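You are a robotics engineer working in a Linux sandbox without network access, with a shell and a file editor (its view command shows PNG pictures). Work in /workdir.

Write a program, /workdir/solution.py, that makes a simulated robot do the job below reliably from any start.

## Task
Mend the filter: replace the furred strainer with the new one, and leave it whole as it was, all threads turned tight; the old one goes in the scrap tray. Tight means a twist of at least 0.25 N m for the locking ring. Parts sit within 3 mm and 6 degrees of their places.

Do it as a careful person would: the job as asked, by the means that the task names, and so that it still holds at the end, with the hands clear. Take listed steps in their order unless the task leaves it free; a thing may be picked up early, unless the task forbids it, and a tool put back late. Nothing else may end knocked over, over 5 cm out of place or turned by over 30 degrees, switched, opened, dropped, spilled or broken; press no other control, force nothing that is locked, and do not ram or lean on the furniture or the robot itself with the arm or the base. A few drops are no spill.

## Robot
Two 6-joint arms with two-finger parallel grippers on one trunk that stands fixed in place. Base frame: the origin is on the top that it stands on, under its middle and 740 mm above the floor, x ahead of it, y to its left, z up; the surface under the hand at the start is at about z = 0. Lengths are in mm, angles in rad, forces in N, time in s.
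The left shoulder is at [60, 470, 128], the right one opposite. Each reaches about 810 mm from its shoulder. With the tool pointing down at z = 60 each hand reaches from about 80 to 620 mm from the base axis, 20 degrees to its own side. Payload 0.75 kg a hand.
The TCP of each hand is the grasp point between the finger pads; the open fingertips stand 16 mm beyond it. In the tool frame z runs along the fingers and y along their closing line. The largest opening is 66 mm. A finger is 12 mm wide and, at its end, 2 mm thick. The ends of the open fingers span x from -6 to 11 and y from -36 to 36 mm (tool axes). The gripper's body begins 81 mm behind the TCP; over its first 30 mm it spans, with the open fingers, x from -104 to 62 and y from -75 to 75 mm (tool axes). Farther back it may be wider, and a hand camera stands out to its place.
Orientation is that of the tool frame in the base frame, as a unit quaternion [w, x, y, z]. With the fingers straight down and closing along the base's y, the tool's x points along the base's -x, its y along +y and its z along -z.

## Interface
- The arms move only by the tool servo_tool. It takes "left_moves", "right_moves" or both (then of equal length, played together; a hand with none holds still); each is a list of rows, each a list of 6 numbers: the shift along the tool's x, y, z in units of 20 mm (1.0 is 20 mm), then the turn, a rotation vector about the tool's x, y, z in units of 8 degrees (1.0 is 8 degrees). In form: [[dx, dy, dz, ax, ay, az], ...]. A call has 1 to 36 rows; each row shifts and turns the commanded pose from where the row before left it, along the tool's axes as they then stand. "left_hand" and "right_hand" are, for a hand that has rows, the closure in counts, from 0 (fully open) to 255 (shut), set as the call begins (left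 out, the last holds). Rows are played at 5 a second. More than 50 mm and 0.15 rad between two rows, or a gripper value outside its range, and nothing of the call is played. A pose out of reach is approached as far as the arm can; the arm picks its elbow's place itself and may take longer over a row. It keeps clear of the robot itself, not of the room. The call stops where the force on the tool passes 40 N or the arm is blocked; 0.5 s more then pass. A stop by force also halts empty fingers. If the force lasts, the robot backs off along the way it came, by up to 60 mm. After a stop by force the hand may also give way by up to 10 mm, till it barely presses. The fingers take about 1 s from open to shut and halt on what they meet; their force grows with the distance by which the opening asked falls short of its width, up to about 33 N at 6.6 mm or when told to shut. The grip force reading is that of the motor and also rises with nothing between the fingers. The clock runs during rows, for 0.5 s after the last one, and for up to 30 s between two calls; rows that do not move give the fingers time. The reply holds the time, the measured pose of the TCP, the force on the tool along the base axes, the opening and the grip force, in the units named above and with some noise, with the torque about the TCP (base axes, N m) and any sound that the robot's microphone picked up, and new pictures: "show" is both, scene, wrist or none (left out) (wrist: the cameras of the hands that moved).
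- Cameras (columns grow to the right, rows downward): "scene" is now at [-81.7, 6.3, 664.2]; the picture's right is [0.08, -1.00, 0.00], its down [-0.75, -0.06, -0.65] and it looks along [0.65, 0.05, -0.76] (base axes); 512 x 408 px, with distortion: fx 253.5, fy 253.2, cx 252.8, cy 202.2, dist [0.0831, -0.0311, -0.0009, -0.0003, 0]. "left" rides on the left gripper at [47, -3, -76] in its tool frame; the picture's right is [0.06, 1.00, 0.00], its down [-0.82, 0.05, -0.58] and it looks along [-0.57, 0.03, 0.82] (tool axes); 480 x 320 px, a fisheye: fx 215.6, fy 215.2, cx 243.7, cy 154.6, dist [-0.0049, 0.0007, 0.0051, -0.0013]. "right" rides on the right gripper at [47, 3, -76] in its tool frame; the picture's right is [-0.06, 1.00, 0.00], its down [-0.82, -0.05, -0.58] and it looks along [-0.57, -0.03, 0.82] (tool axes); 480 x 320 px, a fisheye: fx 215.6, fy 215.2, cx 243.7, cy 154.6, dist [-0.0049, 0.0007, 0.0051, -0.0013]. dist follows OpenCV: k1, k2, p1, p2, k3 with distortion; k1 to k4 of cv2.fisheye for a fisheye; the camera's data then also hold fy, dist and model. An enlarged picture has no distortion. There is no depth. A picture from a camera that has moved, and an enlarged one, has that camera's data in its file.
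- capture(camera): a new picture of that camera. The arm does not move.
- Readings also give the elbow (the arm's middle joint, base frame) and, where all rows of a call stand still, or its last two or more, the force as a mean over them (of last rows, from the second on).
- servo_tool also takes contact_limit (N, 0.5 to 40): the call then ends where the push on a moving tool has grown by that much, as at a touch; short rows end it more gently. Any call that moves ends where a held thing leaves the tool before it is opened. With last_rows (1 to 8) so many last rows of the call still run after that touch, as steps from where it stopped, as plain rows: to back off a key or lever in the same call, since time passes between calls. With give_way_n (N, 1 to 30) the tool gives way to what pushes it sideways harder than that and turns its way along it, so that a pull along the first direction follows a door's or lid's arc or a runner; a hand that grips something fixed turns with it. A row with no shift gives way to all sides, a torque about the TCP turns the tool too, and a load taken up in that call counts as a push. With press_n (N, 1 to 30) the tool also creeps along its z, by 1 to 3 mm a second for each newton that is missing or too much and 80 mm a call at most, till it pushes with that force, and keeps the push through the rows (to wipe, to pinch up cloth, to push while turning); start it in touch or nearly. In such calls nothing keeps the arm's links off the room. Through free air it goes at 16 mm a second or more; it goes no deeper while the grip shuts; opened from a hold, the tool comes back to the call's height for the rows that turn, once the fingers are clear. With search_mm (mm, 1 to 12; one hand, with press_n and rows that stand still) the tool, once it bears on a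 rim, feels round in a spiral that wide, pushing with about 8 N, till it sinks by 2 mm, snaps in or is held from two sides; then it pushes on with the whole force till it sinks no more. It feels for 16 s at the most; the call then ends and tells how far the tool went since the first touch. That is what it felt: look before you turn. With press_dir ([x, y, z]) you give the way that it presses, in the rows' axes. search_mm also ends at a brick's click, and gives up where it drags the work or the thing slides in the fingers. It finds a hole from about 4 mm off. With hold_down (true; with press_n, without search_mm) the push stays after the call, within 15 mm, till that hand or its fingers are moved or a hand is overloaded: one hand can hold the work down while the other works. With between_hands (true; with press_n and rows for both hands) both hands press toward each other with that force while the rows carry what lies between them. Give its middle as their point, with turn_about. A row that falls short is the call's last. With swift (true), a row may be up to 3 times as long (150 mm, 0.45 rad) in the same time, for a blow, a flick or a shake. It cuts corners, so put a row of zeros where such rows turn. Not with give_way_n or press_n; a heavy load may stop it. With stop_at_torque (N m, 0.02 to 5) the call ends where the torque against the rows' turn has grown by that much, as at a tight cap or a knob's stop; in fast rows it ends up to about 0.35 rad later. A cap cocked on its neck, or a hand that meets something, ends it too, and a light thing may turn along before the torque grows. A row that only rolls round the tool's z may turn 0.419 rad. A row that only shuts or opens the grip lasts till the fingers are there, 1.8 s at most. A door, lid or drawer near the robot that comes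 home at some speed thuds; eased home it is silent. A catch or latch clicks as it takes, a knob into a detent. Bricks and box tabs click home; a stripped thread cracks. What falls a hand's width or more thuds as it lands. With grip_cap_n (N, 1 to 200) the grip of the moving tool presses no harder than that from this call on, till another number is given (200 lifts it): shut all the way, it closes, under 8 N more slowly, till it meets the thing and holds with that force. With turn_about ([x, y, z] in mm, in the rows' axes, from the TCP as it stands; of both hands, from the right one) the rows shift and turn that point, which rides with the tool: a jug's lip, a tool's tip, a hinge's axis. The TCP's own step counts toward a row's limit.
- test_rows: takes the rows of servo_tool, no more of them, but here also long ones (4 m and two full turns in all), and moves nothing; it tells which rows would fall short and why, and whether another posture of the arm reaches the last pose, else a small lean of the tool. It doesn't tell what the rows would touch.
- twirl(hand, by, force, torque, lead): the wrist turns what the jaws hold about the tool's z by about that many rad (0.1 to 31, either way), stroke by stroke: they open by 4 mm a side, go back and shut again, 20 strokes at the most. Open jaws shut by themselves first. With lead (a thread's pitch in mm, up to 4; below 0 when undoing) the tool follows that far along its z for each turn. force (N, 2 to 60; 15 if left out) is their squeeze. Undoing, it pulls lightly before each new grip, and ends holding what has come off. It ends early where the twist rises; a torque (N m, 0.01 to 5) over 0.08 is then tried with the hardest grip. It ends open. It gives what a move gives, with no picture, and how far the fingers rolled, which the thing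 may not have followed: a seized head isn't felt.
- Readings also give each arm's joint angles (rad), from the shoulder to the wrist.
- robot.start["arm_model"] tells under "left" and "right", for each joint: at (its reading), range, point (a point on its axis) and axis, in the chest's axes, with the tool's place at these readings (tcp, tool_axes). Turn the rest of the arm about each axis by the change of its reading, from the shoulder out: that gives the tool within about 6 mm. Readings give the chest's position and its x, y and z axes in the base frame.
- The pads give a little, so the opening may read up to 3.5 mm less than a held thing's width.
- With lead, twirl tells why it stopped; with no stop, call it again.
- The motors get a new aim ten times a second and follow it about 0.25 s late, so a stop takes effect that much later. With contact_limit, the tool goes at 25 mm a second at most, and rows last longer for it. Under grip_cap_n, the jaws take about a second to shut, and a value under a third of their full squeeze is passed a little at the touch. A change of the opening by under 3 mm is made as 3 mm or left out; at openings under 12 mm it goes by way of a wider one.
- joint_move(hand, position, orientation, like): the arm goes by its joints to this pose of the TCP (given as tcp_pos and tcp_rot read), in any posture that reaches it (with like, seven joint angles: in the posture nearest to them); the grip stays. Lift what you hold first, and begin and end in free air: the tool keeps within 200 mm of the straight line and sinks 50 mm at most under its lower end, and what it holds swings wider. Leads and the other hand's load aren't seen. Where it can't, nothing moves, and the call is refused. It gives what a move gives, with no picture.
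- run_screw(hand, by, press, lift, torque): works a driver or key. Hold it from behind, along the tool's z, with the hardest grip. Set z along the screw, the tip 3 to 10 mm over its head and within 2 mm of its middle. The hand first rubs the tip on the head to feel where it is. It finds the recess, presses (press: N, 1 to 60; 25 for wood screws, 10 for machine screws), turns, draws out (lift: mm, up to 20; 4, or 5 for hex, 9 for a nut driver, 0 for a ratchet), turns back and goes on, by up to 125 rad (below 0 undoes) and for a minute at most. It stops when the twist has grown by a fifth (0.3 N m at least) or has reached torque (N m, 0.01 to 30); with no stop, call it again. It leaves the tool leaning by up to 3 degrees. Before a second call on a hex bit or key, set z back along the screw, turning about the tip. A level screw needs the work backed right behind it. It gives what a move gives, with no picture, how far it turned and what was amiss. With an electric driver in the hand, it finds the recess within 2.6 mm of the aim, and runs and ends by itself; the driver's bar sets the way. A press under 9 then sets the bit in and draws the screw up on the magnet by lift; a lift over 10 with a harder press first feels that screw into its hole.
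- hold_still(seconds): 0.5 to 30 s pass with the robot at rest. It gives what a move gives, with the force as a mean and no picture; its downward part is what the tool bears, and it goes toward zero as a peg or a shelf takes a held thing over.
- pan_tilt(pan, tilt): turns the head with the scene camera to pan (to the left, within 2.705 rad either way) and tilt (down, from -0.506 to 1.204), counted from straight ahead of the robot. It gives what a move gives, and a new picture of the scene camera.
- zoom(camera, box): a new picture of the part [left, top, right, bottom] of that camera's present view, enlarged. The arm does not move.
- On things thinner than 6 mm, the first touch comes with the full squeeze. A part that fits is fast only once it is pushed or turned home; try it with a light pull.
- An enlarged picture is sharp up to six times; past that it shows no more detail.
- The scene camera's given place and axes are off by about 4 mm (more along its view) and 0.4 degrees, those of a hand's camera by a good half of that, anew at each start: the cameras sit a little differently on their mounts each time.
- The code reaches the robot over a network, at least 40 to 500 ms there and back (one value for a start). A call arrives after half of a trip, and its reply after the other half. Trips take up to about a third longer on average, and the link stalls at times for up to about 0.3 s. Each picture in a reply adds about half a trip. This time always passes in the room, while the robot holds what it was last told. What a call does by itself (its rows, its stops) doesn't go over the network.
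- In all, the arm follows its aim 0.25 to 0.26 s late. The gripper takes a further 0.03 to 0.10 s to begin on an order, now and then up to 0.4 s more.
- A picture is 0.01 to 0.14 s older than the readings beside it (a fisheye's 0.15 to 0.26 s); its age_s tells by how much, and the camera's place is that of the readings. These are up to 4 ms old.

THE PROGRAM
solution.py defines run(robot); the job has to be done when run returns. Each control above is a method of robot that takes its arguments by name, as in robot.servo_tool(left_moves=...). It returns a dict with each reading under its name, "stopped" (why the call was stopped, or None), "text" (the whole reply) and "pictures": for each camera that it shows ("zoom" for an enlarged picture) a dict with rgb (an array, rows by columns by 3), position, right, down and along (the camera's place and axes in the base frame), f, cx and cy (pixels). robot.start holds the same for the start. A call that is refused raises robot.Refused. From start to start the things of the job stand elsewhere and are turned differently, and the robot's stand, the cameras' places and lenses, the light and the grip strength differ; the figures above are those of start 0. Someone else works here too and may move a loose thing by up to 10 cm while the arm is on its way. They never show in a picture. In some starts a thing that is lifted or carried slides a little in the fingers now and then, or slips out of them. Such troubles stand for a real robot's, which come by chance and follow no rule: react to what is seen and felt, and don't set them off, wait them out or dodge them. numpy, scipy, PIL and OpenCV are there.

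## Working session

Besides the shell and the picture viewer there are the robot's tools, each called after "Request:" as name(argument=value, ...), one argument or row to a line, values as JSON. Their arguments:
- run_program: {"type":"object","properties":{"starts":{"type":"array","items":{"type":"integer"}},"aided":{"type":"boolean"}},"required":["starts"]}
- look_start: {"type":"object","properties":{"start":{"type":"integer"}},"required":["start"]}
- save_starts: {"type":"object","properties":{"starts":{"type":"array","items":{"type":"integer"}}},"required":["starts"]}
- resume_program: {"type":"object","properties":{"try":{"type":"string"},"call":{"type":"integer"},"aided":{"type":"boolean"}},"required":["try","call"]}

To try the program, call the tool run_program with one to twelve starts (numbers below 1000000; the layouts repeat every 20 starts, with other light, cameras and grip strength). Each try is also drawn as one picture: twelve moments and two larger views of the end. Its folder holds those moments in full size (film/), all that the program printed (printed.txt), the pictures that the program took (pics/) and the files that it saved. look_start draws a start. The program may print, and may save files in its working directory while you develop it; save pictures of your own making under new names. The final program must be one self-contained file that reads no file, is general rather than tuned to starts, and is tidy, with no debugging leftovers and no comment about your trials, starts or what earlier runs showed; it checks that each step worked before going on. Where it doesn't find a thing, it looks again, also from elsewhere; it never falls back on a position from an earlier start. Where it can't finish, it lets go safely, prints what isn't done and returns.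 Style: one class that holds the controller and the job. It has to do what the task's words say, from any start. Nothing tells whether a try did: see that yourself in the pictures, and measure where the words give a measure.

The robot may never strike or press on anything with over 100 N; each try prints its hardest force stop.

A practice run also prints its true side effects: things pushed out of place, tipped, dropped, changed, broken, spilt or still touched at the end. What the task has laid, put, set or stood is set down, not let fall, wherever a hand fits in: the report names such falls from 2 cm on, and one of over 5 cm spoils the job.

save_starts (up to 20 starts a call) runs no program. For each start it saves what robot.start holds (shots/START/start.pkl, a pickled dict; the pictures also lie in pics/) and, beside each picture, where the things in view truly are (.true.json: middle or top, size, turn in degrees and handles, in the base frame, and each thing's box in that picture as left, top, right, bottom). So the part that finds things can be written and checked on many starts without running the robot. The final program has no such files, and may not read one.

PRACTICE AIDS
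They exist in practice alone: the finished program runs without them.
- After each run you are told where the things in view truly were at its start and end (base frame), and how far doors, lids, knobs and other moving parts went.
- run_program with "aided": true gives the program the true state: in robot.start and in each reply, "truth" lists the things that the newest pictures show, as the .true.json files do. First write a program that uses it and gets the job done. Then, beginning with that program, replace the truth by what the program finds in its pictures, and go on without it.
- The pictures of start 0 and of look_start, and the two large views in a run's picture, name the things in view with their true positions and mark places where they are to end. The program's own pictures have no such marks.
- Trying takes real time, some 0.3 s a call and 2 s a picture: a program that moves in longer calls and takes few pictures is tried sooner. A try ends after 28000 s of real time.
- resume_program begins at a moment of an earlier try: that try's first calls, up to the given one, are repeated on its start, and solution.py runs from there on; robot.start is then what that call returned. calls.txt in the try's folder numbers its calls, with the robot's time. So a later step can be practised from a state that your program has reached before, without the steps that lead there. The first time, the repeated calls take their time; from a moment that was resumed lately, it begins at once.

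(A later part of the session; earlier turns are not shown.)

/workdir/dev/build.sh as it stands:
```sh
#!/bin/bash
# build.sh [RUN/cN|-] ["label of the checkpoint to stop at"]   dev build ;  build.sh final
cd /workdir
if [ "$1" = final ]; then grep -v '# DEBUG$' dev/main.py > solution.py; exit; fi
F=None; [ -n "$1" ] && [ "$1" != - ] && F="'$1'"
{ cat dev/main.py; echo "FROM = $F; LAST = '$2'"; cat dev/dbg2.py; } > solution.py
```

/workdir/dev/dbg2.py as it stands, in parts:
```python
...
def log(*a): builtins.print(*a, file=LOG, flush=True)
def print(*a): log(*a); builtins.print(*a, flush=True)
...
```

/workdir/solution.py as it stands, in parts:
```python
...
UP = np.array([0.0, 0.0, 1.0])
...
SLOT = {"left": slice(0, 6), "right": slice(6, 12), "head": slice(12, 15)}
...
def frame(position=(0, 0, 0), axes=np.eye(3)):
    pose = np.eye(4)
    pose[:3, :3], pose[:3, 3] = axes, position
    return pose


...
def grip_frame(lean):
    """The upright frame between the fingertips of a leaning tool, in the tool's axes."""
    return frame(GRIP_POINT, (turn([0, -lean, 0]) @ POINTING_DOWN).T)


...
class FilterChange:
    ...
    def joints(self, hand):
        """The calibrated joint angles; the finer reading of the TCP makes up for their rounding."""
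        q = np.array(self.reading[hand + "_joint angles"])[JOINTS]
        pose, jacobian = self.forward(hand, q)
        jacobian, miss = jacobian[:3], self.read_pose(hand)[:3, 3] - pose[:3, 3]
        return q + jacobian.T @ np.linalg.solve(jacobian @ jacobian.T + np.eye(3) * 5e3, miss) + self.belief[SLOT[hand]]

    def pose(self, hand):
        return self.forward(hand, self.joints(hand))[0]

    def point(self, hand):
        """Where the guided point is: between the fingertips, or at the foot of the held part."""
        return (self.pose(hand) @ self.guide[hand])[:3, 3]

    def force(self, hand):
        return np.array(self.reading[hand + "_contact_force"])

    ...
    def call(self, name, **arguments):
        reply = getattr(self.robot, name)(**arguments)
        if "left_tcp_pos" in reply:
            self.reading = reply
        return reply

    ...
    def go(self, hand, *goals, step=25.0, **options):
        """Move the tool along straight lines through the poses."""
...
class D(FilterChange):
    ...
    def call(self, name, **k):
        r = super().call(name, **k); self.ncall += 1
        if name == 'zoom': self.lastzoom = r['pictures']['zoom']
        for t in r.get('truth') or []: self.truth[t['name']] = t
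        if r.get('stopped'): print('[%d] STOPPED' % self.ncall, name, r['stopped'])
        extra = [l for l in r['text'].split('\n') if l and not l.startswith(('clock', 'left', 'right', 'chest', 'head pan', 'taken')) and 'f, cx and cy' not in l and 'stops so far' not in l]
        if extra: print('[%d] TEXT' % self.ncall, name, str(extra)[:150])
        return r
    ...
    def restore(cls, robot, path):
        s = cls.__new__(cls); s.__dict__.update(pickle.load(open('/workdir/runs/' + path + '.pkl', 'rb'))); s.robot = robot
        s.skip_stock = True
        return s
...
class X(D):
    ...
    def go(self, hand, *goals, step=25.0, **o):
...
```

```bash
cd /workdir; python3 - <<'EOF'
import glob,re
for f in sorted(glob.glob('runs/03[456]_start*/log.txt')+glob.glob('runs/029_start*/log.txt')):
    L=open(f).read()
    r=re.findall(r'rise 5.0 (\S+)',L)
    seg=[s for s in L.split('CHECKPOINT') if s.split('\n')[0].endswith('remove bowl')]
    print(f[5:-8],r[-2:],' || '.join(' '.join('%s/%s'%(a.split()[2],b.split()[2]) for a,b in re.findall(r'lift \d+ \[(.*?)\] \[(.*?)\]',s)[:3]) for s in seg))
EOF
sed -n '/install cap/,/tighten/p' runs/035_start54/log.txt | grep -v 'surprise\|head \[\|lower' | cut -c1-150 | head -60
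```

```text
029_start32 [] 0.97/0.9 5.79/-2.9 10.1/-4.1
029_start34 [] 1.71/-3.7 5.54/-3.4 10.97/-2.4
029_start35 [] 2.43/-0.3 5.95/-3.9 10.69/-3.1
029_start36 [] 2.79/-1.9 7.28/-2.6 11.83/-3.7
029_start37 [] 2.66/-0.4 7.17/-4.4 11.13/-3.1
029_start38 [] 4.25/-1.5 5.28/-3.7 9.19/-3.
029_start39 [] 0.22/1.1 2.7/-2.8 6.77/-2.9
029_start40 [] 2.48/0.3 5.1/-4.3 9.28/-1.7
029_start41 [] 2.35/-1. 6.25/-2.7 11.24/-3.3
029_start42 [] 0.94/-0.5 3.45/-3.6 7.63/-4.1
029_start43 [] 0.73/-0.3 4.05/-2.6 7.43/-3.
029_start44 [] 0.54/-0.1 6.87/-3.6 12.01/-3.5
034_start1 ['-0.59', '6.01'] 1.62/-3. 5.82/-2.3 12.95/-2.7 || 2.94/-2.4 4.85/-6.3 10.07/-3.4
034_start35 ['-0.99', '3.83'] 0.95/-0.2 5.76/-3.8 9.87/-3.2
034_start39 ['0.41', '4.15'] 2.95/-0.8 5.56/-8.1 10.69/-2.6
034_start44 ['-0.23', '5.95'] 0.79/0. 5.95/-2.7 11.24/-3.9
034_start48 ['0.94', '7.21'] 0.54/0. 4.17/-3.8 7.16/-2.9
034_start7 ['-0.07', '5.8'] 2.48/0.1 5.48/-3.5 9.3/-3.1
035_start50 ['1.53', '5.35'] 1.83/0. 4.75/-3.4 8.48/-2.5
035_start51 ['1.16', '3.15'] 2.18/-0.3 5.58/-7.6 11.19/-2.6
035_start52 ['0.11', '6.67'] 3.03/-1.6 5.43/-8.8 10.87/-4.1
035_start53 ['1.45', '4.18'] 0.68/-0.3 5.23/-3.1 10.75/-2.6
035_start54 ['1.5', '7.73'] 1.39/-0.5 5.59/-3.7 7.52/-3.1
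035_start55 ['-1.45', '3.78'] 1.65/0. 5.48/-5.4 11.9/-3.5
035_start56 ['2.08', '4.56'] 1.46/0.1 6.28/-4.6 12.2/-2.1
035_start57 ['0.51', '3.82'] 0.77/-0.2 6.04/-3. 10.33/-4.2
035_start58 ['-0.68', '5.83'] 3.23/0.1 5.63/-6.7 14.33/-3.3
035_start59 ['3.46', '3.03'] 0.79/-0.2 2.6/-2.9 5.71/-12.1 || 1.89/-0.5 4.55/-1.2 5.64/-9.5
035_start60 ['0.67', '5.73'] 3.03/-2.9 5.21/-4.3 10.4/-3.
035_start61 ['0.95', '5.25'] 2.77/0. 5.76/-7.9 10.73/-3.1
036_start13 ['0.52', '3.16'] 1.47/-0.5 5.51/-2.3 10.08/-4.5
036_start17 ['1.07', '3.41'] 4.15/-3.8 5.69/-7.1 12.49/-3.1
036_start2 ['0.78', '4.97'] 2.29/-1.3 6.59/-2.6 11.58/-2.7
036_start3 ['-0.74', '3.15'] 0.37/-0.3 2.1/-2.4 12.13/-4.4
036_start6 ['-0.17', '7.18'] 4.12/-3.3 5.94/-11.4
036_start9 ['-0.53', '2.62'] 3.34/-3.1 6.43/-3.5 12.37/-3.6
CHECKPOINT c8 call 258 clock 361.2 real 775 ===== install cap
[260] sight right blue [ 4.11  6.28 -5.5  -0.   -0.05  0.  ] [0.13 0.6  0.68 0.56 0.54 0.06] 1.0 n 1 dbg/260_71.jpg
      part cap [  41.53 -201.59   -3.5 ] tilt [-0.05  0.  ]
[262] sight right blue [-0.14  3.44 -3.99 -0.   -0.04  0.  ] [0.12 0.4  0.56 0.56 0.54 0.06] 1.0 n 1 dbg/262_72.jpg
      part cap [  41.38 -198.15   -1.99] tilt [-0.04  0.  ]
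[264] sight right blue [-0.11 -3.26  2.71 -0.02 -0.01 -0.  ] [0.17 0.68 1.18 0.57 0.56 0.06] 0.64 n 1 dbg/264_73.jpg
      part cap [  41.28 -201.41    4.71] tilt [-0.01  0.02]
[266] settle 2 [-0.51 -0.56 -0.9 ] 
[267] take cap 24.1 [-0.1  1.8  0.7] 
[268] lift 3 [ 0.03 -0.25  3.2 ] [-0.5 -1.1 -2.5] 
[269] lift 7 [0.01 0.29 7.12] [-0.4 -1.  -3.1] 
[270] lift 12 [ 0.36 -0.05 11.8 ] [ 0.4 -0.3 -3.4] 
[272] sight right blue [-0.55 -0.09 -5.84 -0.08  0.34 -0.  ] [0.75 0.18 0.74 1.05 2.52 0.06] 1.0 n 1 dbg/272_74.jpg
      part cap [  37.58 -204.02  148.88] tilt [0.35 0.6 ]
      hold [-1.08  0.07 19.01]
[274] sight right blue [-0.73 -0.04 -5.66 -0.02  0.69  0.  ] [0.74 0.18 0.73 1.05 2.49 0.06] 0.97 n 1 dbg/274_75.jpg
      part cap [ 196.07 -148.    154.77] tilt [ 0.66 -0.08]
      hold [-1.02  0.03 18.82]
[276] sight right blue [-0.73 -0.04 -5.57 -0.    0.65 -0.  ] [0.66 0.16 0.67 1.04 2.37 0.06] 1.0 n 1 dbg/276_76.jpg
      part cap [ 266.37 -128.54  157.01] tilt [0.59 0.02]
      hold [-1.    0.03 18.73]
[278] sight right blue [ 0.27  0.06 -0.42 -0.05  0.05  0.08] [0.26 0.11 0.39 0.08 0.14 0.17] 0.99 n 1 dbg/278_77.jpg
[279] sight right blue [-0.71 -0.03 -5.58  0.02  0.57 -0.  ] [0.66 0.16 0.68 1.04 2.39 0.06] 1.0 n 1 dbg/279_78.jpg
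      part cap [ 268.29 -127.86  157.77] tilt [-0.06 -0.09]
      hold [-0.99  0.03 18.74]
[284] settle 4 [ 0.47 -0.45 -0.62] 
[295] sight right blue [-0.55 -0.16  1.14  0.07  0.01 -0.04] [0.25 0.12 0.33 0.06 0.12 0.22] 1.0 n 1 dbg/295_79.jpg
[296] sight right blue [-0.07  0.08 -0.94  0.06  0.03  0.  ] [0.25 0.36 0.55 1.46 1.25 0.06] 1.0 n 1 dbg/296_80.jpg
      part cap [ 267.07 -126.86  127.06] tilt [ 0.03 -0.06]
CHECKPOINT c9 call 296 clock 395.8 real 827 ===== install bowl
[298] sight right dark [ 3.51  8.72 -7.19 -0.01 -0.02  0.  ] [0.14 0.26 0.46 0.34 0.16 0.06] 0.9 n 2 dbg/298_81.jpg
      part bowl [146.1  -66.03  -5.19] tilt [-0.02  0.01]
[300] sight right dark [-0.17  2.49 -5.95 -0.11  0.1   0.  ] [0.13 0.24 0.44 0.3  0.16 0.06] 0.82 n 1 dbg/300_82.jpg
      part bowl [145.93 -63.54  -3.95] tilt [0.1  0.12]
[302] sight right dark [-0.34 -3.05  2.52 -0.16  0.13  0.  ] [0.15 0.21 0.43 0.38 0.21 0.06] 0.68 n 1 dbg/302_83.jpg
      part bowl [145.59 -66.58   4.52] tilt [0.13 0.17]
[304] settle 2 [0.23 0.63 0.89] 
[305] take bowl 38.6 [0.7 2.3 0.5] 
[306] lift 3 [-0.74  0.94  4.32] [-0.2 -0.2 -3.1] 
[307] lift 7 [-0.33  0.34  8.05] [-0.3  0.  -3.9] 
[308] lift 12 [-0.55  0.11 12.88] [-0.9 -0.7 -2.6] 
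[310] sight right dark [-0.31  0.13 -7.38  0.16  0.78 -0.  ] [0.19 0.11 0.45 0.27 0.65 0.06] 0.8 n 18 dbg/310_84.jpg
      part bowl [143.69 -64.86 164.49] tilt [0.39 0.17]
      hold [-0.82  0.05 66.11]
[310] load bowl moved [ 2.82  0.13  6.82 -0.15  0.78  0.05] hold [-0.82  0.05 66.11]
[312] sight right dark [-0.29  0.13 -7.69  0.15  0.45 -0.  ] [0.2  0.11 0.39 0.27 0.62 0.06] 0.85 n 18 dbg/312_85.jpg
      part bowl [198.64 -94.12 171.98] tilt [ 0.16 -0.17]
      hold [-0.46  0.04 66.42]
[314] sight right dark [-0.35  0.16  0.93  0.3   0.73 -0.  ] [0.2  0.12 0.57 0.27 0.66 0.06] 0.77 n 18 dbg/314_86.jpg
      part bowl [ 265.99 -125.94  172.09] tilt [0.45 0.08]
      hold [-0.72  0.19 65.8 ]
[316] sight right blue [ 0.38 -0.05  0.46 -0.03 -0.07  0.04] [0.24 0.13 0.6  0.1  0.14 0.21] 1.0 n 1 dbg/316_87.jpg
[317] sight right dark [-0.31  0.15 -7.52  0.29  0.59 -0.  ] [0.17 0.11 0.3  0.25 0.55 0.06] 0.82 n 18 dbg/317_88.jpg
      part bowl [ 267.68 -127.01  174.41] tilt [-0.18 -0.19]
      hold [-0.6   0.19 66.25]
[320] settle 2 [-0.03  0.03 -0.72] 
[367] sight right blue [-0.19  0.16  0.37 -0.03 -0.02 -0.02] [0.27 0.11 0.44 0.11 0.15 0.21] 0.82 n 1 dbg/367_89.jpg
[368] sight right dark [ 0.1   0.24 -2.77  0.05  0.04  0.  ] [0.18 0.22 0.56 0.34 0.24 0.06] 0.85 n 1 dbg/368_90.jpg
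      part bowl [ 267.12 -126.79   51.23] tilt [ 0.04 -0.05]
CHECKPOINT c10 call 368 clock 458.8 real 974 ===== tighten
```

```bash
cd /workdir; grep -v 'surprise\|head \[' runs/036_start6/log.txt | tail -24 | cut -c1-160; cat > dev/x37.py <<'EOF'

def show(d, hand, tag):
    t = d.truth['locking ring']; u = d.truth['inlet filter head']; b = d.truth.get('filter bowl', t)
    print(tag, 'F', d.force(hand), 'z %.1f' % (d.point(hand)[2] - Z0), 'ring', t['foot_top_z'][0], t['tilt'], t['yaw'], 'head', u['yaw'], u['foot_top_z'][0], u['tilt'], 'bowl', b['foot_top_z'][0], b['yaw'])
def run(robot):
    global Z0
    d = D.restore(robot, '036_start6/c2'); d.reading = robot.start; hand = d.active
    for t in robot.start['truth']: d.truth[t['name']] = t
    d.aim[hand] = d.joints(hand) - d.belief[SLOT[hand]] + d.lag[hand][:, 0]; d.way[hand] = np.zeros(6)
    d.guide[hand] = grip_frame(0.35); p = d.pose(hand); Z0 = d.point(hand)[2]
    show(d, hand, 'begin')
    for z in (2, 4, 5, 6, 7, 8, 9, 10, 11, 12, 14, 16, 18, 20):
        d.go(hand, frame(UP * z) @ p, free=False); show(d, hand, z)
        if d.force(hand)[2] < -8: d.call('hold_still', seconds=1.5); show(d, hand, '  wait')
        if d.force(hand)[2] < -25: break
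EOF
dev/build.sh - && cat dev/x37.py >> solution.py; tail -12 runs/036_start6/calls.txt
```

```text
[74] rise 0.0 0.01 
[78] sight right blue [-0.66  0.01  0.05 -0.01 -0.01  0.06] [0.11 0.12 0.17 0.15 0.11 0.16] 1.0 n 1 dbg/078_18.jpg
[83] settle 5 [-0.6   0.05 -0.21] 
[85] rise 0.0 0.07 
[89] sight right blue [-1.38  0.15  0.48  0.07 -0.   -0.24] [0.1  0.13 0.17 0.14 0.1  0.17] 1.0 n 1 dbg/089_19.jpg
[92] settle 3 [-0.08  0.72 -0.24] 
[94] rise 0.0 -0.25 
[98] sight right blue [-0.45  0.08 -0.19  0.07  0.03  0.13] [0.09 0.12 0.16 0.13 0.1  0.16] 1.0 n 1 dbg/098_20.jpg
[99] settle 1 [ 0.56  0.69 -0.31] 
[101] rise 5.0 -0.17 
[105] sight right blue [-0.72  0.23  0.02  0.07 -0.04  0.07] [0.1  0.13 0.16 0.13 0.09 0.16] 1.0 n 1 dbg/105_21.jpg
[106] settle 1 [-0.16  0.48  0.91] 
[108] rise 5.0 7.18 
[114] sight right blue [-0.39 -0.54 -0.33 -0.06  0.04 -0.07] [0.26 0.11 0.29 0.14 0.15 0.23] 0.89 n 1 dbg/114_22.jpg
[115] sight right dark [-0.16 -0.44 -0.72 -0.17 -0.03  0.  ] [0.28 0.32 0.6  0.93 0.92 0.06] 0.77 n 1 dbg/115_23.jpg
      part ring [268.06 -22.59  50.28] tilt [-0.03  0.17] err [-0.94 -1.56 -1.22] true tilt 0
CHECKPOINT c2 call 115 clock 229.1 real 452 ===== remove bowl
[117] sight right blue [ 0.04 -0.68 -1.06 -0.13  0.07 -0.03] [0.25 0.1  0.36 0.11 0.12 0.15] 0.9 n 1 dbg/117_24.jpg
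[119] sight right blue [ 0.71 -0.32  0.27 -0.1  -0.07 -0.01] [0.27 0.11 0.37 0.11 0.13 0.15] 0.86 n 1 dbg/119_25.jpg
[121] sight right blue [ 0.12  0.31 -0.15  0.02  0.02  0.02] [0.27 0.1  0.33 0.12 0.15 0.14] 0.92 n 1 dbg/121_26.jpg
[124] settle 3 [0.03 0.76 0.38] 
[125] take bowl 38.4 [2.2 3.  0. ] 
[126] lift 3 [0.34 0.38 4.12] [-1.2 -2.1 -3.3] 
[127] lift 7 [0.35 0.62 5.94] [ -0.3   0.1 -11.4] 
119 233.4 s zoom
120 235.1 s servo_tool
121 235.2 s zoom
122 236.3 s servo_tool
123 237.2 s servo_tool
124 238.1 s servo_tool
125 239.8 s servo_tool
126 240.7 s servo_tool
127 241.6 s servo_tool
128 242.5 s servo_tool
129 243.4 s servo_tool
130 244.7 s servo_tool
```

```bash
cd /workdir && ls && ls dev && wc -l dev/main.py && cat dev/build.sh && cat dev/x37.py
```

```text
dev
log.txt
pics
runs
shots
solution.py
start0
base.py
base2.py
build.sh
col.py
core.py
dbg.py
dbg2.py
e1.py
e10.py
e11.py
e12.py
e13.py
e2.py
e3.py
e4.py
e5.py
e6.py
e7.py
e8.py
e9.py
ex.py
fit0.py
kin.py
main.py
main_025.py
main_029.py
main_031.py
main_035.py
mont.py
mount.pkl
off.py
plot.py
t_col.py
t_find.py
t_load.py
t_sight.py
tint.py
vis0.py
x1.py
x2.py
x26.py
x27.py
x3.py
x31.py
x32.py
x33.py
x36.py
x37.py
1085 dev/main.py
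#!/bin/bash
# build.sh [RUN/cN|-] ["label of the checkpoint to stop at"]   dev build ;  build.sh final
cd /workdir
if [ "$1" = final ]; then grep -v '# DEBUG$' dev/main.py > solution.py; exit; fi
F=None; [ -n "$1" ] && [ "$1" != - ] && F="'$1'"
{ cat dev/main.py; echo "FROM = $F; LAST = '$2'"; cat dev/dbg2.py; } > solution.py

def show(d, hand, tag):
    t = d.truth['locking ring']; u = d.truth['inlet filter head']; b = d.truth.get('filter bowl', t)
    print(tag, 'F', d.force(hand), 'z %.1f' % (d.point(hand)[2] - Z0), 'ring', t['foot_top_z'][0], t['tilt'], t['yaw'], 'head', u['yaw'], u['foot_top_z'][0], u['tilt'], 'bowl', b['foot_top_z'][0], b['yaw'])
def run(robot):
    global Z0
    d = D.restore(robot, '036_start6/c2'); d.reading = robot.start; hand = d.active
    for t in robot.start['truth']: d.truth[t['name']] = t
    d.aim[hand] = d.joints(hand) - d.belief[SLOT[hand]] + d.lag[hand][:, 0]; d.way[hand] = np.zeros(6)
    d.guide[hand] = grip_frame(0.35); p = d.pose(hand); Z0 = d.point(hand)[2]
    show(d, hand, 'begin')
    for z in (2, 4, 5, 6, 7, 8, 9, 10, 11, 12, 14, 16, 18, 20):
        d.go(hand, frame(UP * z) @ p, free=False); show(d, hand, z)
        if d.force(hand)[2] < -8: d.call('hold_still', seconds=1.5); show(d, hand, '  wait')
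        if d.force(hand)[2] < -25: break
```

```bash
cd /workdir && sed -n 1,420p dev/main.py
```

```text
"""Replaces the strainer of a water filter.

The filter is taken apart from the top (ring, bowl, cap, strainer) and built up again in the
leaflet's order. Things are found by fitting their outlines to pictures; the same fits keep the
arms calibrated against the filter's head. Lengths are in mm, angles in rad, forces in N.
"""
from collections import namedtuple
from functools import partial
from itertools import product

import cv2
import numpy as np
from scipy.ndimage import gaussian_filter1d
from scipy.spatial.transform import Rotation

HANDS = ("left", "right")
JOINTS = [0, 1, 3, 4, 5, 6]
UP = np.array([0.0, 0.0, 1.0])
POINTING_DOWN = np.diag([-1.0, 1.0, -1.0])
FRICTION_LAG = np.array([5.0, 12.0, 9.0, 2.0, 2.0, 2.0]) * 1e-3
GRIP_POINT = np.array([3.0, 0.0, 11.0])
FINGER_EDGES = (((7.0, -0.16, 16.05), (-0.5, -0.22, 15.96), (0, -1, 0)),
                ((-3.0, 0.16, 12.3), (-18.6, 4.53, -30.0), (0, -1, 0)),
                ((12.3, 11.02, -5.0), (8.6, 2.64, 14.0), (1, 0, 0)))
FINGER_HULL = np.array([[-3, -1, 17], [10, -1, 17], [10, 4, 17], [-3, 4, 17],
                        [-27, 5, -50], [20, 5, -50], [22, 36, -50], [-27, 36, -50]], float)
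WORKSPACE, TILE = np.array([[-60.0, -490.0], [500.0, 490.0]]), 140.0
SLOT = {"left": slice(0, 6), "right": slice(6, 12), "head": slice(12, 15)}
TRAVEL_HEIGHT = 190.0
ATTEMPTS = 10

# A shape is a list of upright pieces: cylinders (size is the radius) or boxes (half the sides).
# A piece without a tint only hides what lies behind it.
Piece = namedtuple("Piece", "tint size low high")
PLATE = [Piece("blue", (70, 55), 0, 10), Piece(None, 30, 10, 50)]
SCRAP_TRAY = [Piece("red", (80, 80), 0, 25)]
SEAT = [Piece("black", 16.8, 54.5, 57.5), Piece(None, 5.5, 58, 71)]
RING = [Piece("dark", 29.1, 0.5, 19)]
GLASS = [Piece("glass", 20, 10, 96.5)]
STUB = Piece(None, 8.5, 70, 78)
INSIDES = Piece(None, 21, 70, 152)
LEAST_LEVEL = {"rust": 0.3}

# grip: where it is held; width: the opening there; seat: its height on the head; entry: the
# height from which it is guided by what is under it; tier: how many parts go on before it.
Part = namedtuple("Part", "shape top grip width seat entry tier")
PARTS = {"old strainer": Part([Piece("rust", 15, 0, 70), STUB], 78, 50, 28.5, 58, 71, 0),
         "new strainer": Part([Piece("white", 15, 0, 70), STUB], 78, 50, 28.5, 58, 71, 0),
         "cap": Part([Piece("blue", 13, 1.3, 13.7)], 15, 13, 24.7, 128, 136, 1),
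         "bowl": Part(RING + GLASS, 98, 58, 38.7, 54, 152, 2)}
ORDER = ["new strainer", "cap", "bowl"]

RING_LEAN, RING_SWING, RING_GRIP, RING_WIDTH = 0.61, 0.9, 12.5, 56.7
RING_TIGHT, RING_FREE, RING_HANG, RING_PULL, PITCH = 45.0, 51.0, 9.0, 5.0, 2.0
RUNNING_TWIST, TWIST_AIM, TWIST_ENOUGH, JAM_TWIST = 0.1, 0.39, 0.3, 0.6

Fit = namedtuple("Fit", "pose change covariance share")
inverse = np.linalg.inv


def turn(vector):
    return cv2.Rodrigues(np.asarray(vector, float))[0]


def unit(v):
    return v / (np.linalg.norm(v, axis=-1, keepdims=True) + 1e-12)


def frame(position=(0, 0, 0), axes=np.eye(3)):
    pose = np.eye(4)
    pose[:3, :3], pose[:3, 3] = axes, position
    return pose


def moved(pose, points):
    return np.asarray(points, float) @ pose[:3, :3].T + pose[:3, 3]


def nudged(pose, change):
    """The pose shifted by change[:3] and turned by change[3:] in its own axes."""
    return pose @ frame(change[:3], turn(change[3:]))


def gap(a, b):
    """Shift and turn, in outer axes, that lead from pose a to pose b."""
    return np.r_[b[:3, 3] - a[:3, 3], Rotation.from_matrix(b[:3, :3] @ a[:3, :3].T).as_rotvec()]


def tilt_of(pose):
    return np.arccos(np.clip(pose[2, 2], -1, 1))


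def grip_frame(lean):
    """The upright frame between the fingertips of a leaning tool, in the tool's axes."""
    return frame(GRIP_POINT, (turn([0, -lean, 0]) @ POINTING_DOWN).T)


def variances(*deviations):
    return np.diag(np.square(deviations, dtype=float))


def camera_pose(picture):
    axes = np.array([picture["right"], picture["down"], picture["along"]], float).T
    return frame(picture["position"], Rotation.from_matrix(axes).as_matrix())


def project(picture, points):
    """Pixels of points that are given in the camera's axes."""
    x, y, z = np.moveaxis(points, -1, 0)
    k = picture.get("dist")
    if picture.get("model") == "fisheye":
        r = np.hypot(x, y) + 1e-9
        t = np.minimum(np.arctan2(r, z), 1.5)
        g = t * np.polyval([k[3], k[2], k[1], k[0], 1], t * t) / r
        a, b = x * g, y * g
    else:
        a, b = x / np.maximum(z, 1.0), y / np.maximum(z, 1.0)
        if k is not None:
            g = np.polyval([k[4], k[1], k[0], 1], np.minimum(a * a + b * b, 2.5))
            a, b = a * g, b * g
    return np.stack([a * picture["f"] + picture["cx"], b * picture.get("fy", picture["f"]) + picture["cy"]], -1)


def in_view(picture, pixels, margin=0):
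    return ((pixels >= margin) & (pixels <= np.array(picture["rgb"].shape[1::-1]) - 1 - margin)).all(-1)


def sample(image, pixels):
    return cv2.remap(image, pixels.astype(np.float32), None, cv2.INTER_LINEAR, borderMode=cv2.BORDER_REPLICATE)


def log_colours(picture):
    return np.log(cv2.GaussianBlur(picture["rgb"].astype(np.float32), (0, 0), 0.7) + 20)


def tinted(picture, tint):
    """An image of two layers: one in which things of that tint stand out, and the brightness."""
    if tint not in picture:
        r, g, b = np.moveaxis(log_colours(picture), 2, 0)
        light = (r + g + b) / 3
        layer = {"blue": lambda: np.maximum(b - (g + r) / 2, -0.1),
                 "glass": lambda: np.clip(b - r, -0.1, 0.3) - 0.3 * light,
                 "red": lambda: np.maximum(r - g, 0.2),
                 "rust": lambda: np.clip(r - g, -0.1, 0.35) + np.clip(g - b, 0.1, 0.35),
                 "white": lambda: 0.5 * np.minimum(np.minimum(r, g), b) - np.clip(r - b + 0.05, 0, 0.4),
                 "dark": lambda: -0.4 * light - np.clip(2 * g - r - b, -0.05, 0.2) - 0.5 * np.clip(b - r - 0.1, 0, 0.4),
                 "black": lambda: -0.5 * light}[tint]()
        picture[tint] = np.dstack([layer, picture["rgb"].mean(2, np.float32) + 20])
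    return picture[tint]


def raised(shape, height):
    return [piece._replace(low=piece.low + height, high=piece.high + height) for piece in shape]


def hull_points(shape, margin=0.0):
    points = []
    for piece in shape:
        if np.isscalar(piece.size):
            angle = np.arange(12) * np.pi / 6
            rim = np.c_[np.cos(angle), np.sin(angle)] * (piece.size + margin)
        else:
            rim = np.array([[1, 1], [1, -1], [-1, -1], [-1, 1]]) * np.add(piece.size, margin)
        points += [np.c_[rim, np.full(len(rim), z)] for z in (piece.low, piece.high)]
    return np.concatenate(points)


def box_outline(piece, eye, n=20, rounding=2.0):
    """Rows of (point, tangent, outward normal) along the silhouette of a flat box."""
    sides = []
    for axis, sign in ((0, 1), (0, -1), (1, 1), (1, -1)):
        out, along = sign * np.eye(3)[axis], np.eye(3)[1 - axis]
        near = eye @ out > piece.size[axis]
        line = out * (piece.size[axis] - rounding) + UP * (piece.low + rounding if near else piece.high - rounding)
        line = line + np.linspace(-1, 1, n)[:, None] * along * (piece.size[1 - axis] - 8)
        normal = unit(np.cross(along, line - eye))
        normal *= np.sign(normal @ (out - UP if near else out + UP))[:, None]
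        sides.append(np.stack([line + rounding * normal, np.tile(along, (n, 1)), normal], 1))
    return np.concatenate(sides)


def cylinder_outline(piece, eye, n=14):
    """Rows of (point, tangent, outward normal) along the silhouette of a cylinder."""
    toward = np.arctan2(eye[1], eye[0])
    half = np.arccos(min(1.0, piece.size / np.hypot(eye[0], eye[1])))
    spread = np.linspace(-0.93, 0.93, n)
    near, far = toward + half * spread, toward + np.pi + (np.pi - half) * spread
    heights = (piece.low + piece.high + spread * (piece.high - piece.low)) / 2
    strokes = [(near if eye[2] > piece.low else far, piece.low, True), (far if eye[2] > piece.high else near, piece.high, True),
               (np.full(n, toward - half), heights, False), (np.full(n, toward + half), heights, False)]
    rows = []
    for angle, z, is_rim in strokes:
        out = np.c_[np.cos(angle), np.sin(angle), np.zeros(n)]
        rows.append(np.stack([out * piece.size + np.outer(z, UP), np.cross(UP, out) if is_rim else out * 0 + UP, out], 1))
    return np.concatenate(rows)


def hidden(piece, eye, points):
    """Which points the cylinder hides from the eye."""
    ray = points - eye
    rise = np.where(np.abs(ray[:, 2]) < 1e-9, 1e-9, ray[:, 2])
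    a, b = np.sort(np.clip([(piece.low + 0.1 - eye[2]) / rise, (piece.high - 0.1 - eye[2]) / rise], 0, 1), axis=0)
    t = np.clip(-(ray[:, :2] @ eye[:2]) / ((ray[:, :2] ** 2).sum(1) + 1e-9), a, b)
    return (b > a) & (np.linalg.norm(eye[:2] + t[:, None] * ray[:, :2], axis=1) < piece.size + 0.5)


def outline(shape, eye):
    """The visible silhouette of a shape, as a list of (tint, rows)."""
    solid = [piece for piece in shape if np.isscalar(piece.size) and piece.tint != "glass"]
    strokes = []
    for piece in shape:
        if piece.tint:
            rows = (cylinder_outline if np.isscalar(piece.size) else box_outline)(piece, eye)
            for other in solid:
                if other is not piece:
                    rows = rows[~hidden(other, eye, rows[:, 0])]
            strokes.append((piece.tint, rows))
    return strokes


def find_edges(image, pixels, normals, reach):
    """How far along its normal from each pixel the tint falls off, how steeply and from what level.

    The image holds tint and brightness; weighting by the latter keeps an edge from drifting to its darker side.
    """
    steps = np.arange(-reach - 3, reach + 3.01, 0.5)
    line = pixels[:, None] + steps[:, None] * normals[:, None]
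    across = (normals[:, ::-1] * [-1, 1])[:, None]
    profile = np.mean([sample(image, line + side * across) for side in (-2, -1, 0, 1, 2)], axis=0)
    fall = -2 * gaussian_filter1d(profile[..., 0], 2.0, axis=1, order=1)
    contrast = fall * profile[..., 1]
    each = np.arange(len(pixels))
    rough = 6 + (fall[:, 6:-6] / (1 + (steps[6:-6] / reach) ** 2)).argmax(1)
    best = rough - 3 + contrast[each[:, None], rough[:, None] + np.arange(-3, 4)].argmax(1)
    a, b, c = (contrast[each, best + i] for i in (-1, 0, 1))
    shift = steps[best] + 0.25 * np.clip((a - c) / np.minimum(a - 2 * b + c, -1e-6), -1, 1)
    return shift, fall[each, rough], profile[each, rough - 6, 0]


def fit_outline(picture, pose, strokes_for, prior, reaches, blocked=None, change=np.zeros(6)):
    """Fit a thing's pose in the camera's axes, searching ever nearer to its outline.

    Returns the change of the pose, its covariance and the share of the outline that was found.
    """
    information, share = inverse(prior), 0.0
    for reach in reaches:
        now = nudged(pose, change)
        found, wanted = [np.zeros((0, 8))], 0
        for tint, rows in strokes_for(inverse(now)[:3, 3]):
            at, ahead, out = (project(picture, moved(now, rows[:, 0] + 0.1 * d)) for d in (0, rows[:, 1], rows[:, 2]))
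            normal = unit(ahead - at)[:, ::-1] * [-1, 1]
            normal *= np.sign(((out - at) * normal).sum(1))[:, None]
            keep = in_view(picture, at, 4)
            if blocked is not None:
                keep[keep] = ~blocked[at[keep, 1].astype(int), at[keep, 0].astype(int)]
            if not keep.any():
                continue
            grain = moved(now, rows[keep, 0])[:, 2] / picture["f"]
            span = max(4, round(reach / np.median(grain)))
            shift, fall, level = find_edges(tinted(picture, tint), at[keep], normal[keep], span)
            edges = np.c_[rows[keep, 0], normal[keep], at[keep] + shift[:, None] * normal[keep], grain]
            found.append(edges[(fall > 0.008) & (level > LEAST_LEVEL.get(tint, -np.inf))])
            wanted += keep.sum()
        found = np.concatenate(found)
        if len(found) < 10:
            return np.zeros(6), prior, 0.0

        def misses(y):
            offset = project(picture, moved(nudged(pose, y), found[:, :3])) - found[:, 5:7]
            return (offset * found[:, 3:5]).sum(1) * found[:, 7]

        tolerance = np.maximum(0.3, 0.6 * found[:, 7])
        for width in (1.0, 0.5, 0.25, 0.25, 0.25):
            miss = misses(change)
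            slope = np.array([misses(change + 1e-4 * e) - miss for e in np.eye(6)]).T / 1e-4
            weight = 1 / (1 + (miss / np.maximum(tolerance, width * reach)) ** 2) ** 2 / (2 * tolerance) ** 2
            covariance = inverse(information + slope.T @ (slope * weight[:, None]))
            change = change - covariance @ (information @ change + slope.T @ (weight * miss))
        share = (np.abs(misses(change)) < 2.5 * tolerance).sum() / wanted
    picture.setdefault("marks", []).append((project(picture, moved(nudged(pose, change), found[:, :3])), found[:, 5:7], share))  # DEBUG
    return change, covariance, share


def scan(picture, camera, pose, shape, span):
    """Slide a shape over the table. Returns how well its outline stands out at best, and that pose."""
    step = 4.0 if np.isscalar(shape[0].size) else 10.0
    line = np.arange(-span, span + 1, step)
    shifts, scores = np.stack(np.meshgrid(line, line, 0), -1).reshape(-1, 1, 3), []
    for tint, rows in outline(shape, moved(inverse(pose), camera[:3, 3])):
        inner, outer = (project(picture, moved(inverse(camera), moved(pose, rows[::2, 0] + side * rows[::2, 2]) + shifts))
                        for side in (-step, step))
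        if len(rows):
            contrast = (sample(tinted(picture, tint), inner) - sample(tinted(picture, tint), outer))[..., 0]
            scores.append(np.tanh(contrast / 0.15) * (in_view(picture, inner) & in_view(picture, outer)))
    score = np.concatenate(scores, 1).mean(1)
    return score.max(), frame(shifts[score.argmax(), 0]) @ pose


def carrying_height(name):
    return max(PARTS[name].entry + 20, 120)


def excess(twists):
    """The twists read so far, less that of the freely running ring, which includes the arm's friction."""
    twists = np.array([RUNNING_TWIST] * 5 + twists)
    return twists - np.median(twists)


def at_stop(twists):
    last = excess(twists)
    return (last[-2:].min() > 0.25 and last[-2:].mean() > TWIST_AIM) or last[-5:].min() > 0.2


class FilterChange:
    """The controller of both arms and the job. A step that goes wrong raises RuntimeError."""

    def __init__(self, robot):
        self.robot = robot
        self.reading = start = robot.start
        self.lens = dict(start["pictures"])
        self.belief = np.zeros(15)
        self.spread = variances(*[0.03, 0.03, 0.03, 0.04, 0.04, 0.04] * 2, 0, 0, 0)
        self.arm, self.mount, self.guide, self.held, self.as_gripped = {}, {}, {}, {}, {}
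        self.aim, self.way, self.lag, self.doubt = {}, {}, {}, {}
        chest = frame(start["chest position"], np.array(start["chest axes"]).T)
        for hand in HANDS:
            model = start["arm_model"][hand]
            axes = Rotation.from_matrix(np.array(model["tool_axes"]).T).as_matrix()
            self.arm[hand] = dict(at=np.array(model["at"])[JOINTS], range=np.array(model["range"])[JOINTS],
                                  point=moved(chest, np.array(model["point"])[JOINTS]),
                                  axis=unit(np.array(model["axis"])[JOINTS] @ chest[:3, :3].T),
                                  tool=chest @ frame(model["tcp"], axes))
            self.mount[hand] = inverse(self.read_pose(hand)) @ camera_pose(self.lens[hand])
            self.guide[hand], self.held[hand] = grip_frame(0), None
            self.aim[hand], self.way[hand] = self.joints(hand), np.zeros(6)
            self.lag[hand] = np.c_[np.zeros(6), FRICTION_LAG]
            self.doubt[hand] = np.array([variances(5e-3, 0.3 * lag) for lag in FRICTION_LAG])
        self.stack = ["old strainer", "cap", "bowl"]
        self.ring_height, self.screwed, self.tight = RING_TIGHT, True, False
        self.places, self.table = {}, None
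        self.registered, self.active = set(), None

    # ---- kinematics ----

    def forward(self, hand, q):
        """The tool's pose at these joint angles, and its derivatives by them."""
        arm, pose, points, axes = self.arm[hand], np.eye(4), [], []
        for point, axis, angle in zip(arm["point"], arm["axis"], q - arm["at"]):
            points.append(moved(pose, point))
            axes.append(pose[:3, :3] @ axis)
            step = turn(axis * angle)
            pose = pose @ frame(point - step @ point, step)
        pose = pose @ arm["tool"]
        return pose, np.r_[np.cross(axes, pose[:3, 3] - points).T, np.transpose(axes)]

    def backward(self, hand, goal, q):
        """Joint angles near q that give the pose."""
        weight = np.array([1, 1, 1, 200, 200, 200.0])
        for _ in range(60):
            pose, jacobian = self.forward(hand, q)
            miss, jacobian = gap(pose, goal) * weight, jacobian * weight[:, None]
            size = np.linalg.norm(miss)
            if size < 0.01:
                break
            step = np.linalg.solve(jacobian.T @ jacobian + np.eye(6) * (1 + size), jacobian.T @ miss)
            q = np.clip(q + step * min(1, 0.4 / np.abs(step).max()), *self.arm[hand]["range"].T)
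        if size > 2:
            raise RuntimeError("the %s arm cannot reach %s" % (hand, goal[:3, 3].round()))
        return q

    def read_pose(self, hand):
        w, x, y, z = self.reading[hand + "_tcp_rot"]
        return frame(self.reading[hand + "_tcp_pos"], Rotation.from_quat([x, y, z, w]).as_matrix())

    def joints(self, hand):
        """The calibrated joint angles; the finer reading of the TCP makes up for their rounding."""
        q = np.array(self.reading[hand + "_joint angles"])[JOINTS]
        pose, jacobian = self.forward(hand, q)
        jacobian, miss = jacobian[:3], self.read_pose(hand)[:3, 3] - pose[:3, 3]
        return q + jacobian.T @ np.linalg.solve(jacobian @ jacobian.T + np.eye(3) * 5e3, miss) + self.belief[SLOT[hand]]

    def pose(self, hand):
        return self.forward(hand, self.joints(hand))[0]

    def point(self, hand):
        """Where the guided point is: between the fingertips, or at the foot of the held part."""
        return (self.pose(hand) @ self.guide[hand])[:3, 3]

    def force(self, hand):
        return np.array(self.reading[hand + "_contact_force"])

    def outward(self, hand, place):
        return np.asarray(place)[..., :2] - self.arm[hand]["point"][0, :2]

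    def station(self, hand, place, swing=0.0):
        """The tool's pose that has the guided frame upright at the place, facing away from the shoulder."""
        x, y = self.outward(hand, place)
        return frame(place, turn(UP * (np.arctan2(y, x) + swing))) @ inverse(self.guide[hand])

    def nearest_hand(self, *places):
        return min(HANDS, key=lambda hand: max(np.linalg.norm(self.outward(hand, place)) for place in places))

    def lean_for(self, hand, height, *places):
        """The least lean with which the arm reaches over the places without stretching."""
        distance = max(np.linalg.norm(self.outward(hand, place)) for place in places)
        leans = np.arange(0.35, 0.9, 0.03)
        span = np.hypot(distance - 211 * np.sin(leans), height + 211 * np.cos(leans) - self.arm[hand]["point"][1, 2])
        return leans[np.maximum(span, 560).argmin()]

    # ---- motion ----

    def call(self, name, **arguments):
        reply = getattr(self.robot, name)(**arguments)
        if "left_tcp_pos" in reply:
            self.reading = reply
        return reply

    def rows_to(self, hand, aims):
        rows, q = [], self.aim[hand]
        pose = self.forward(hand, q)[0]
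```

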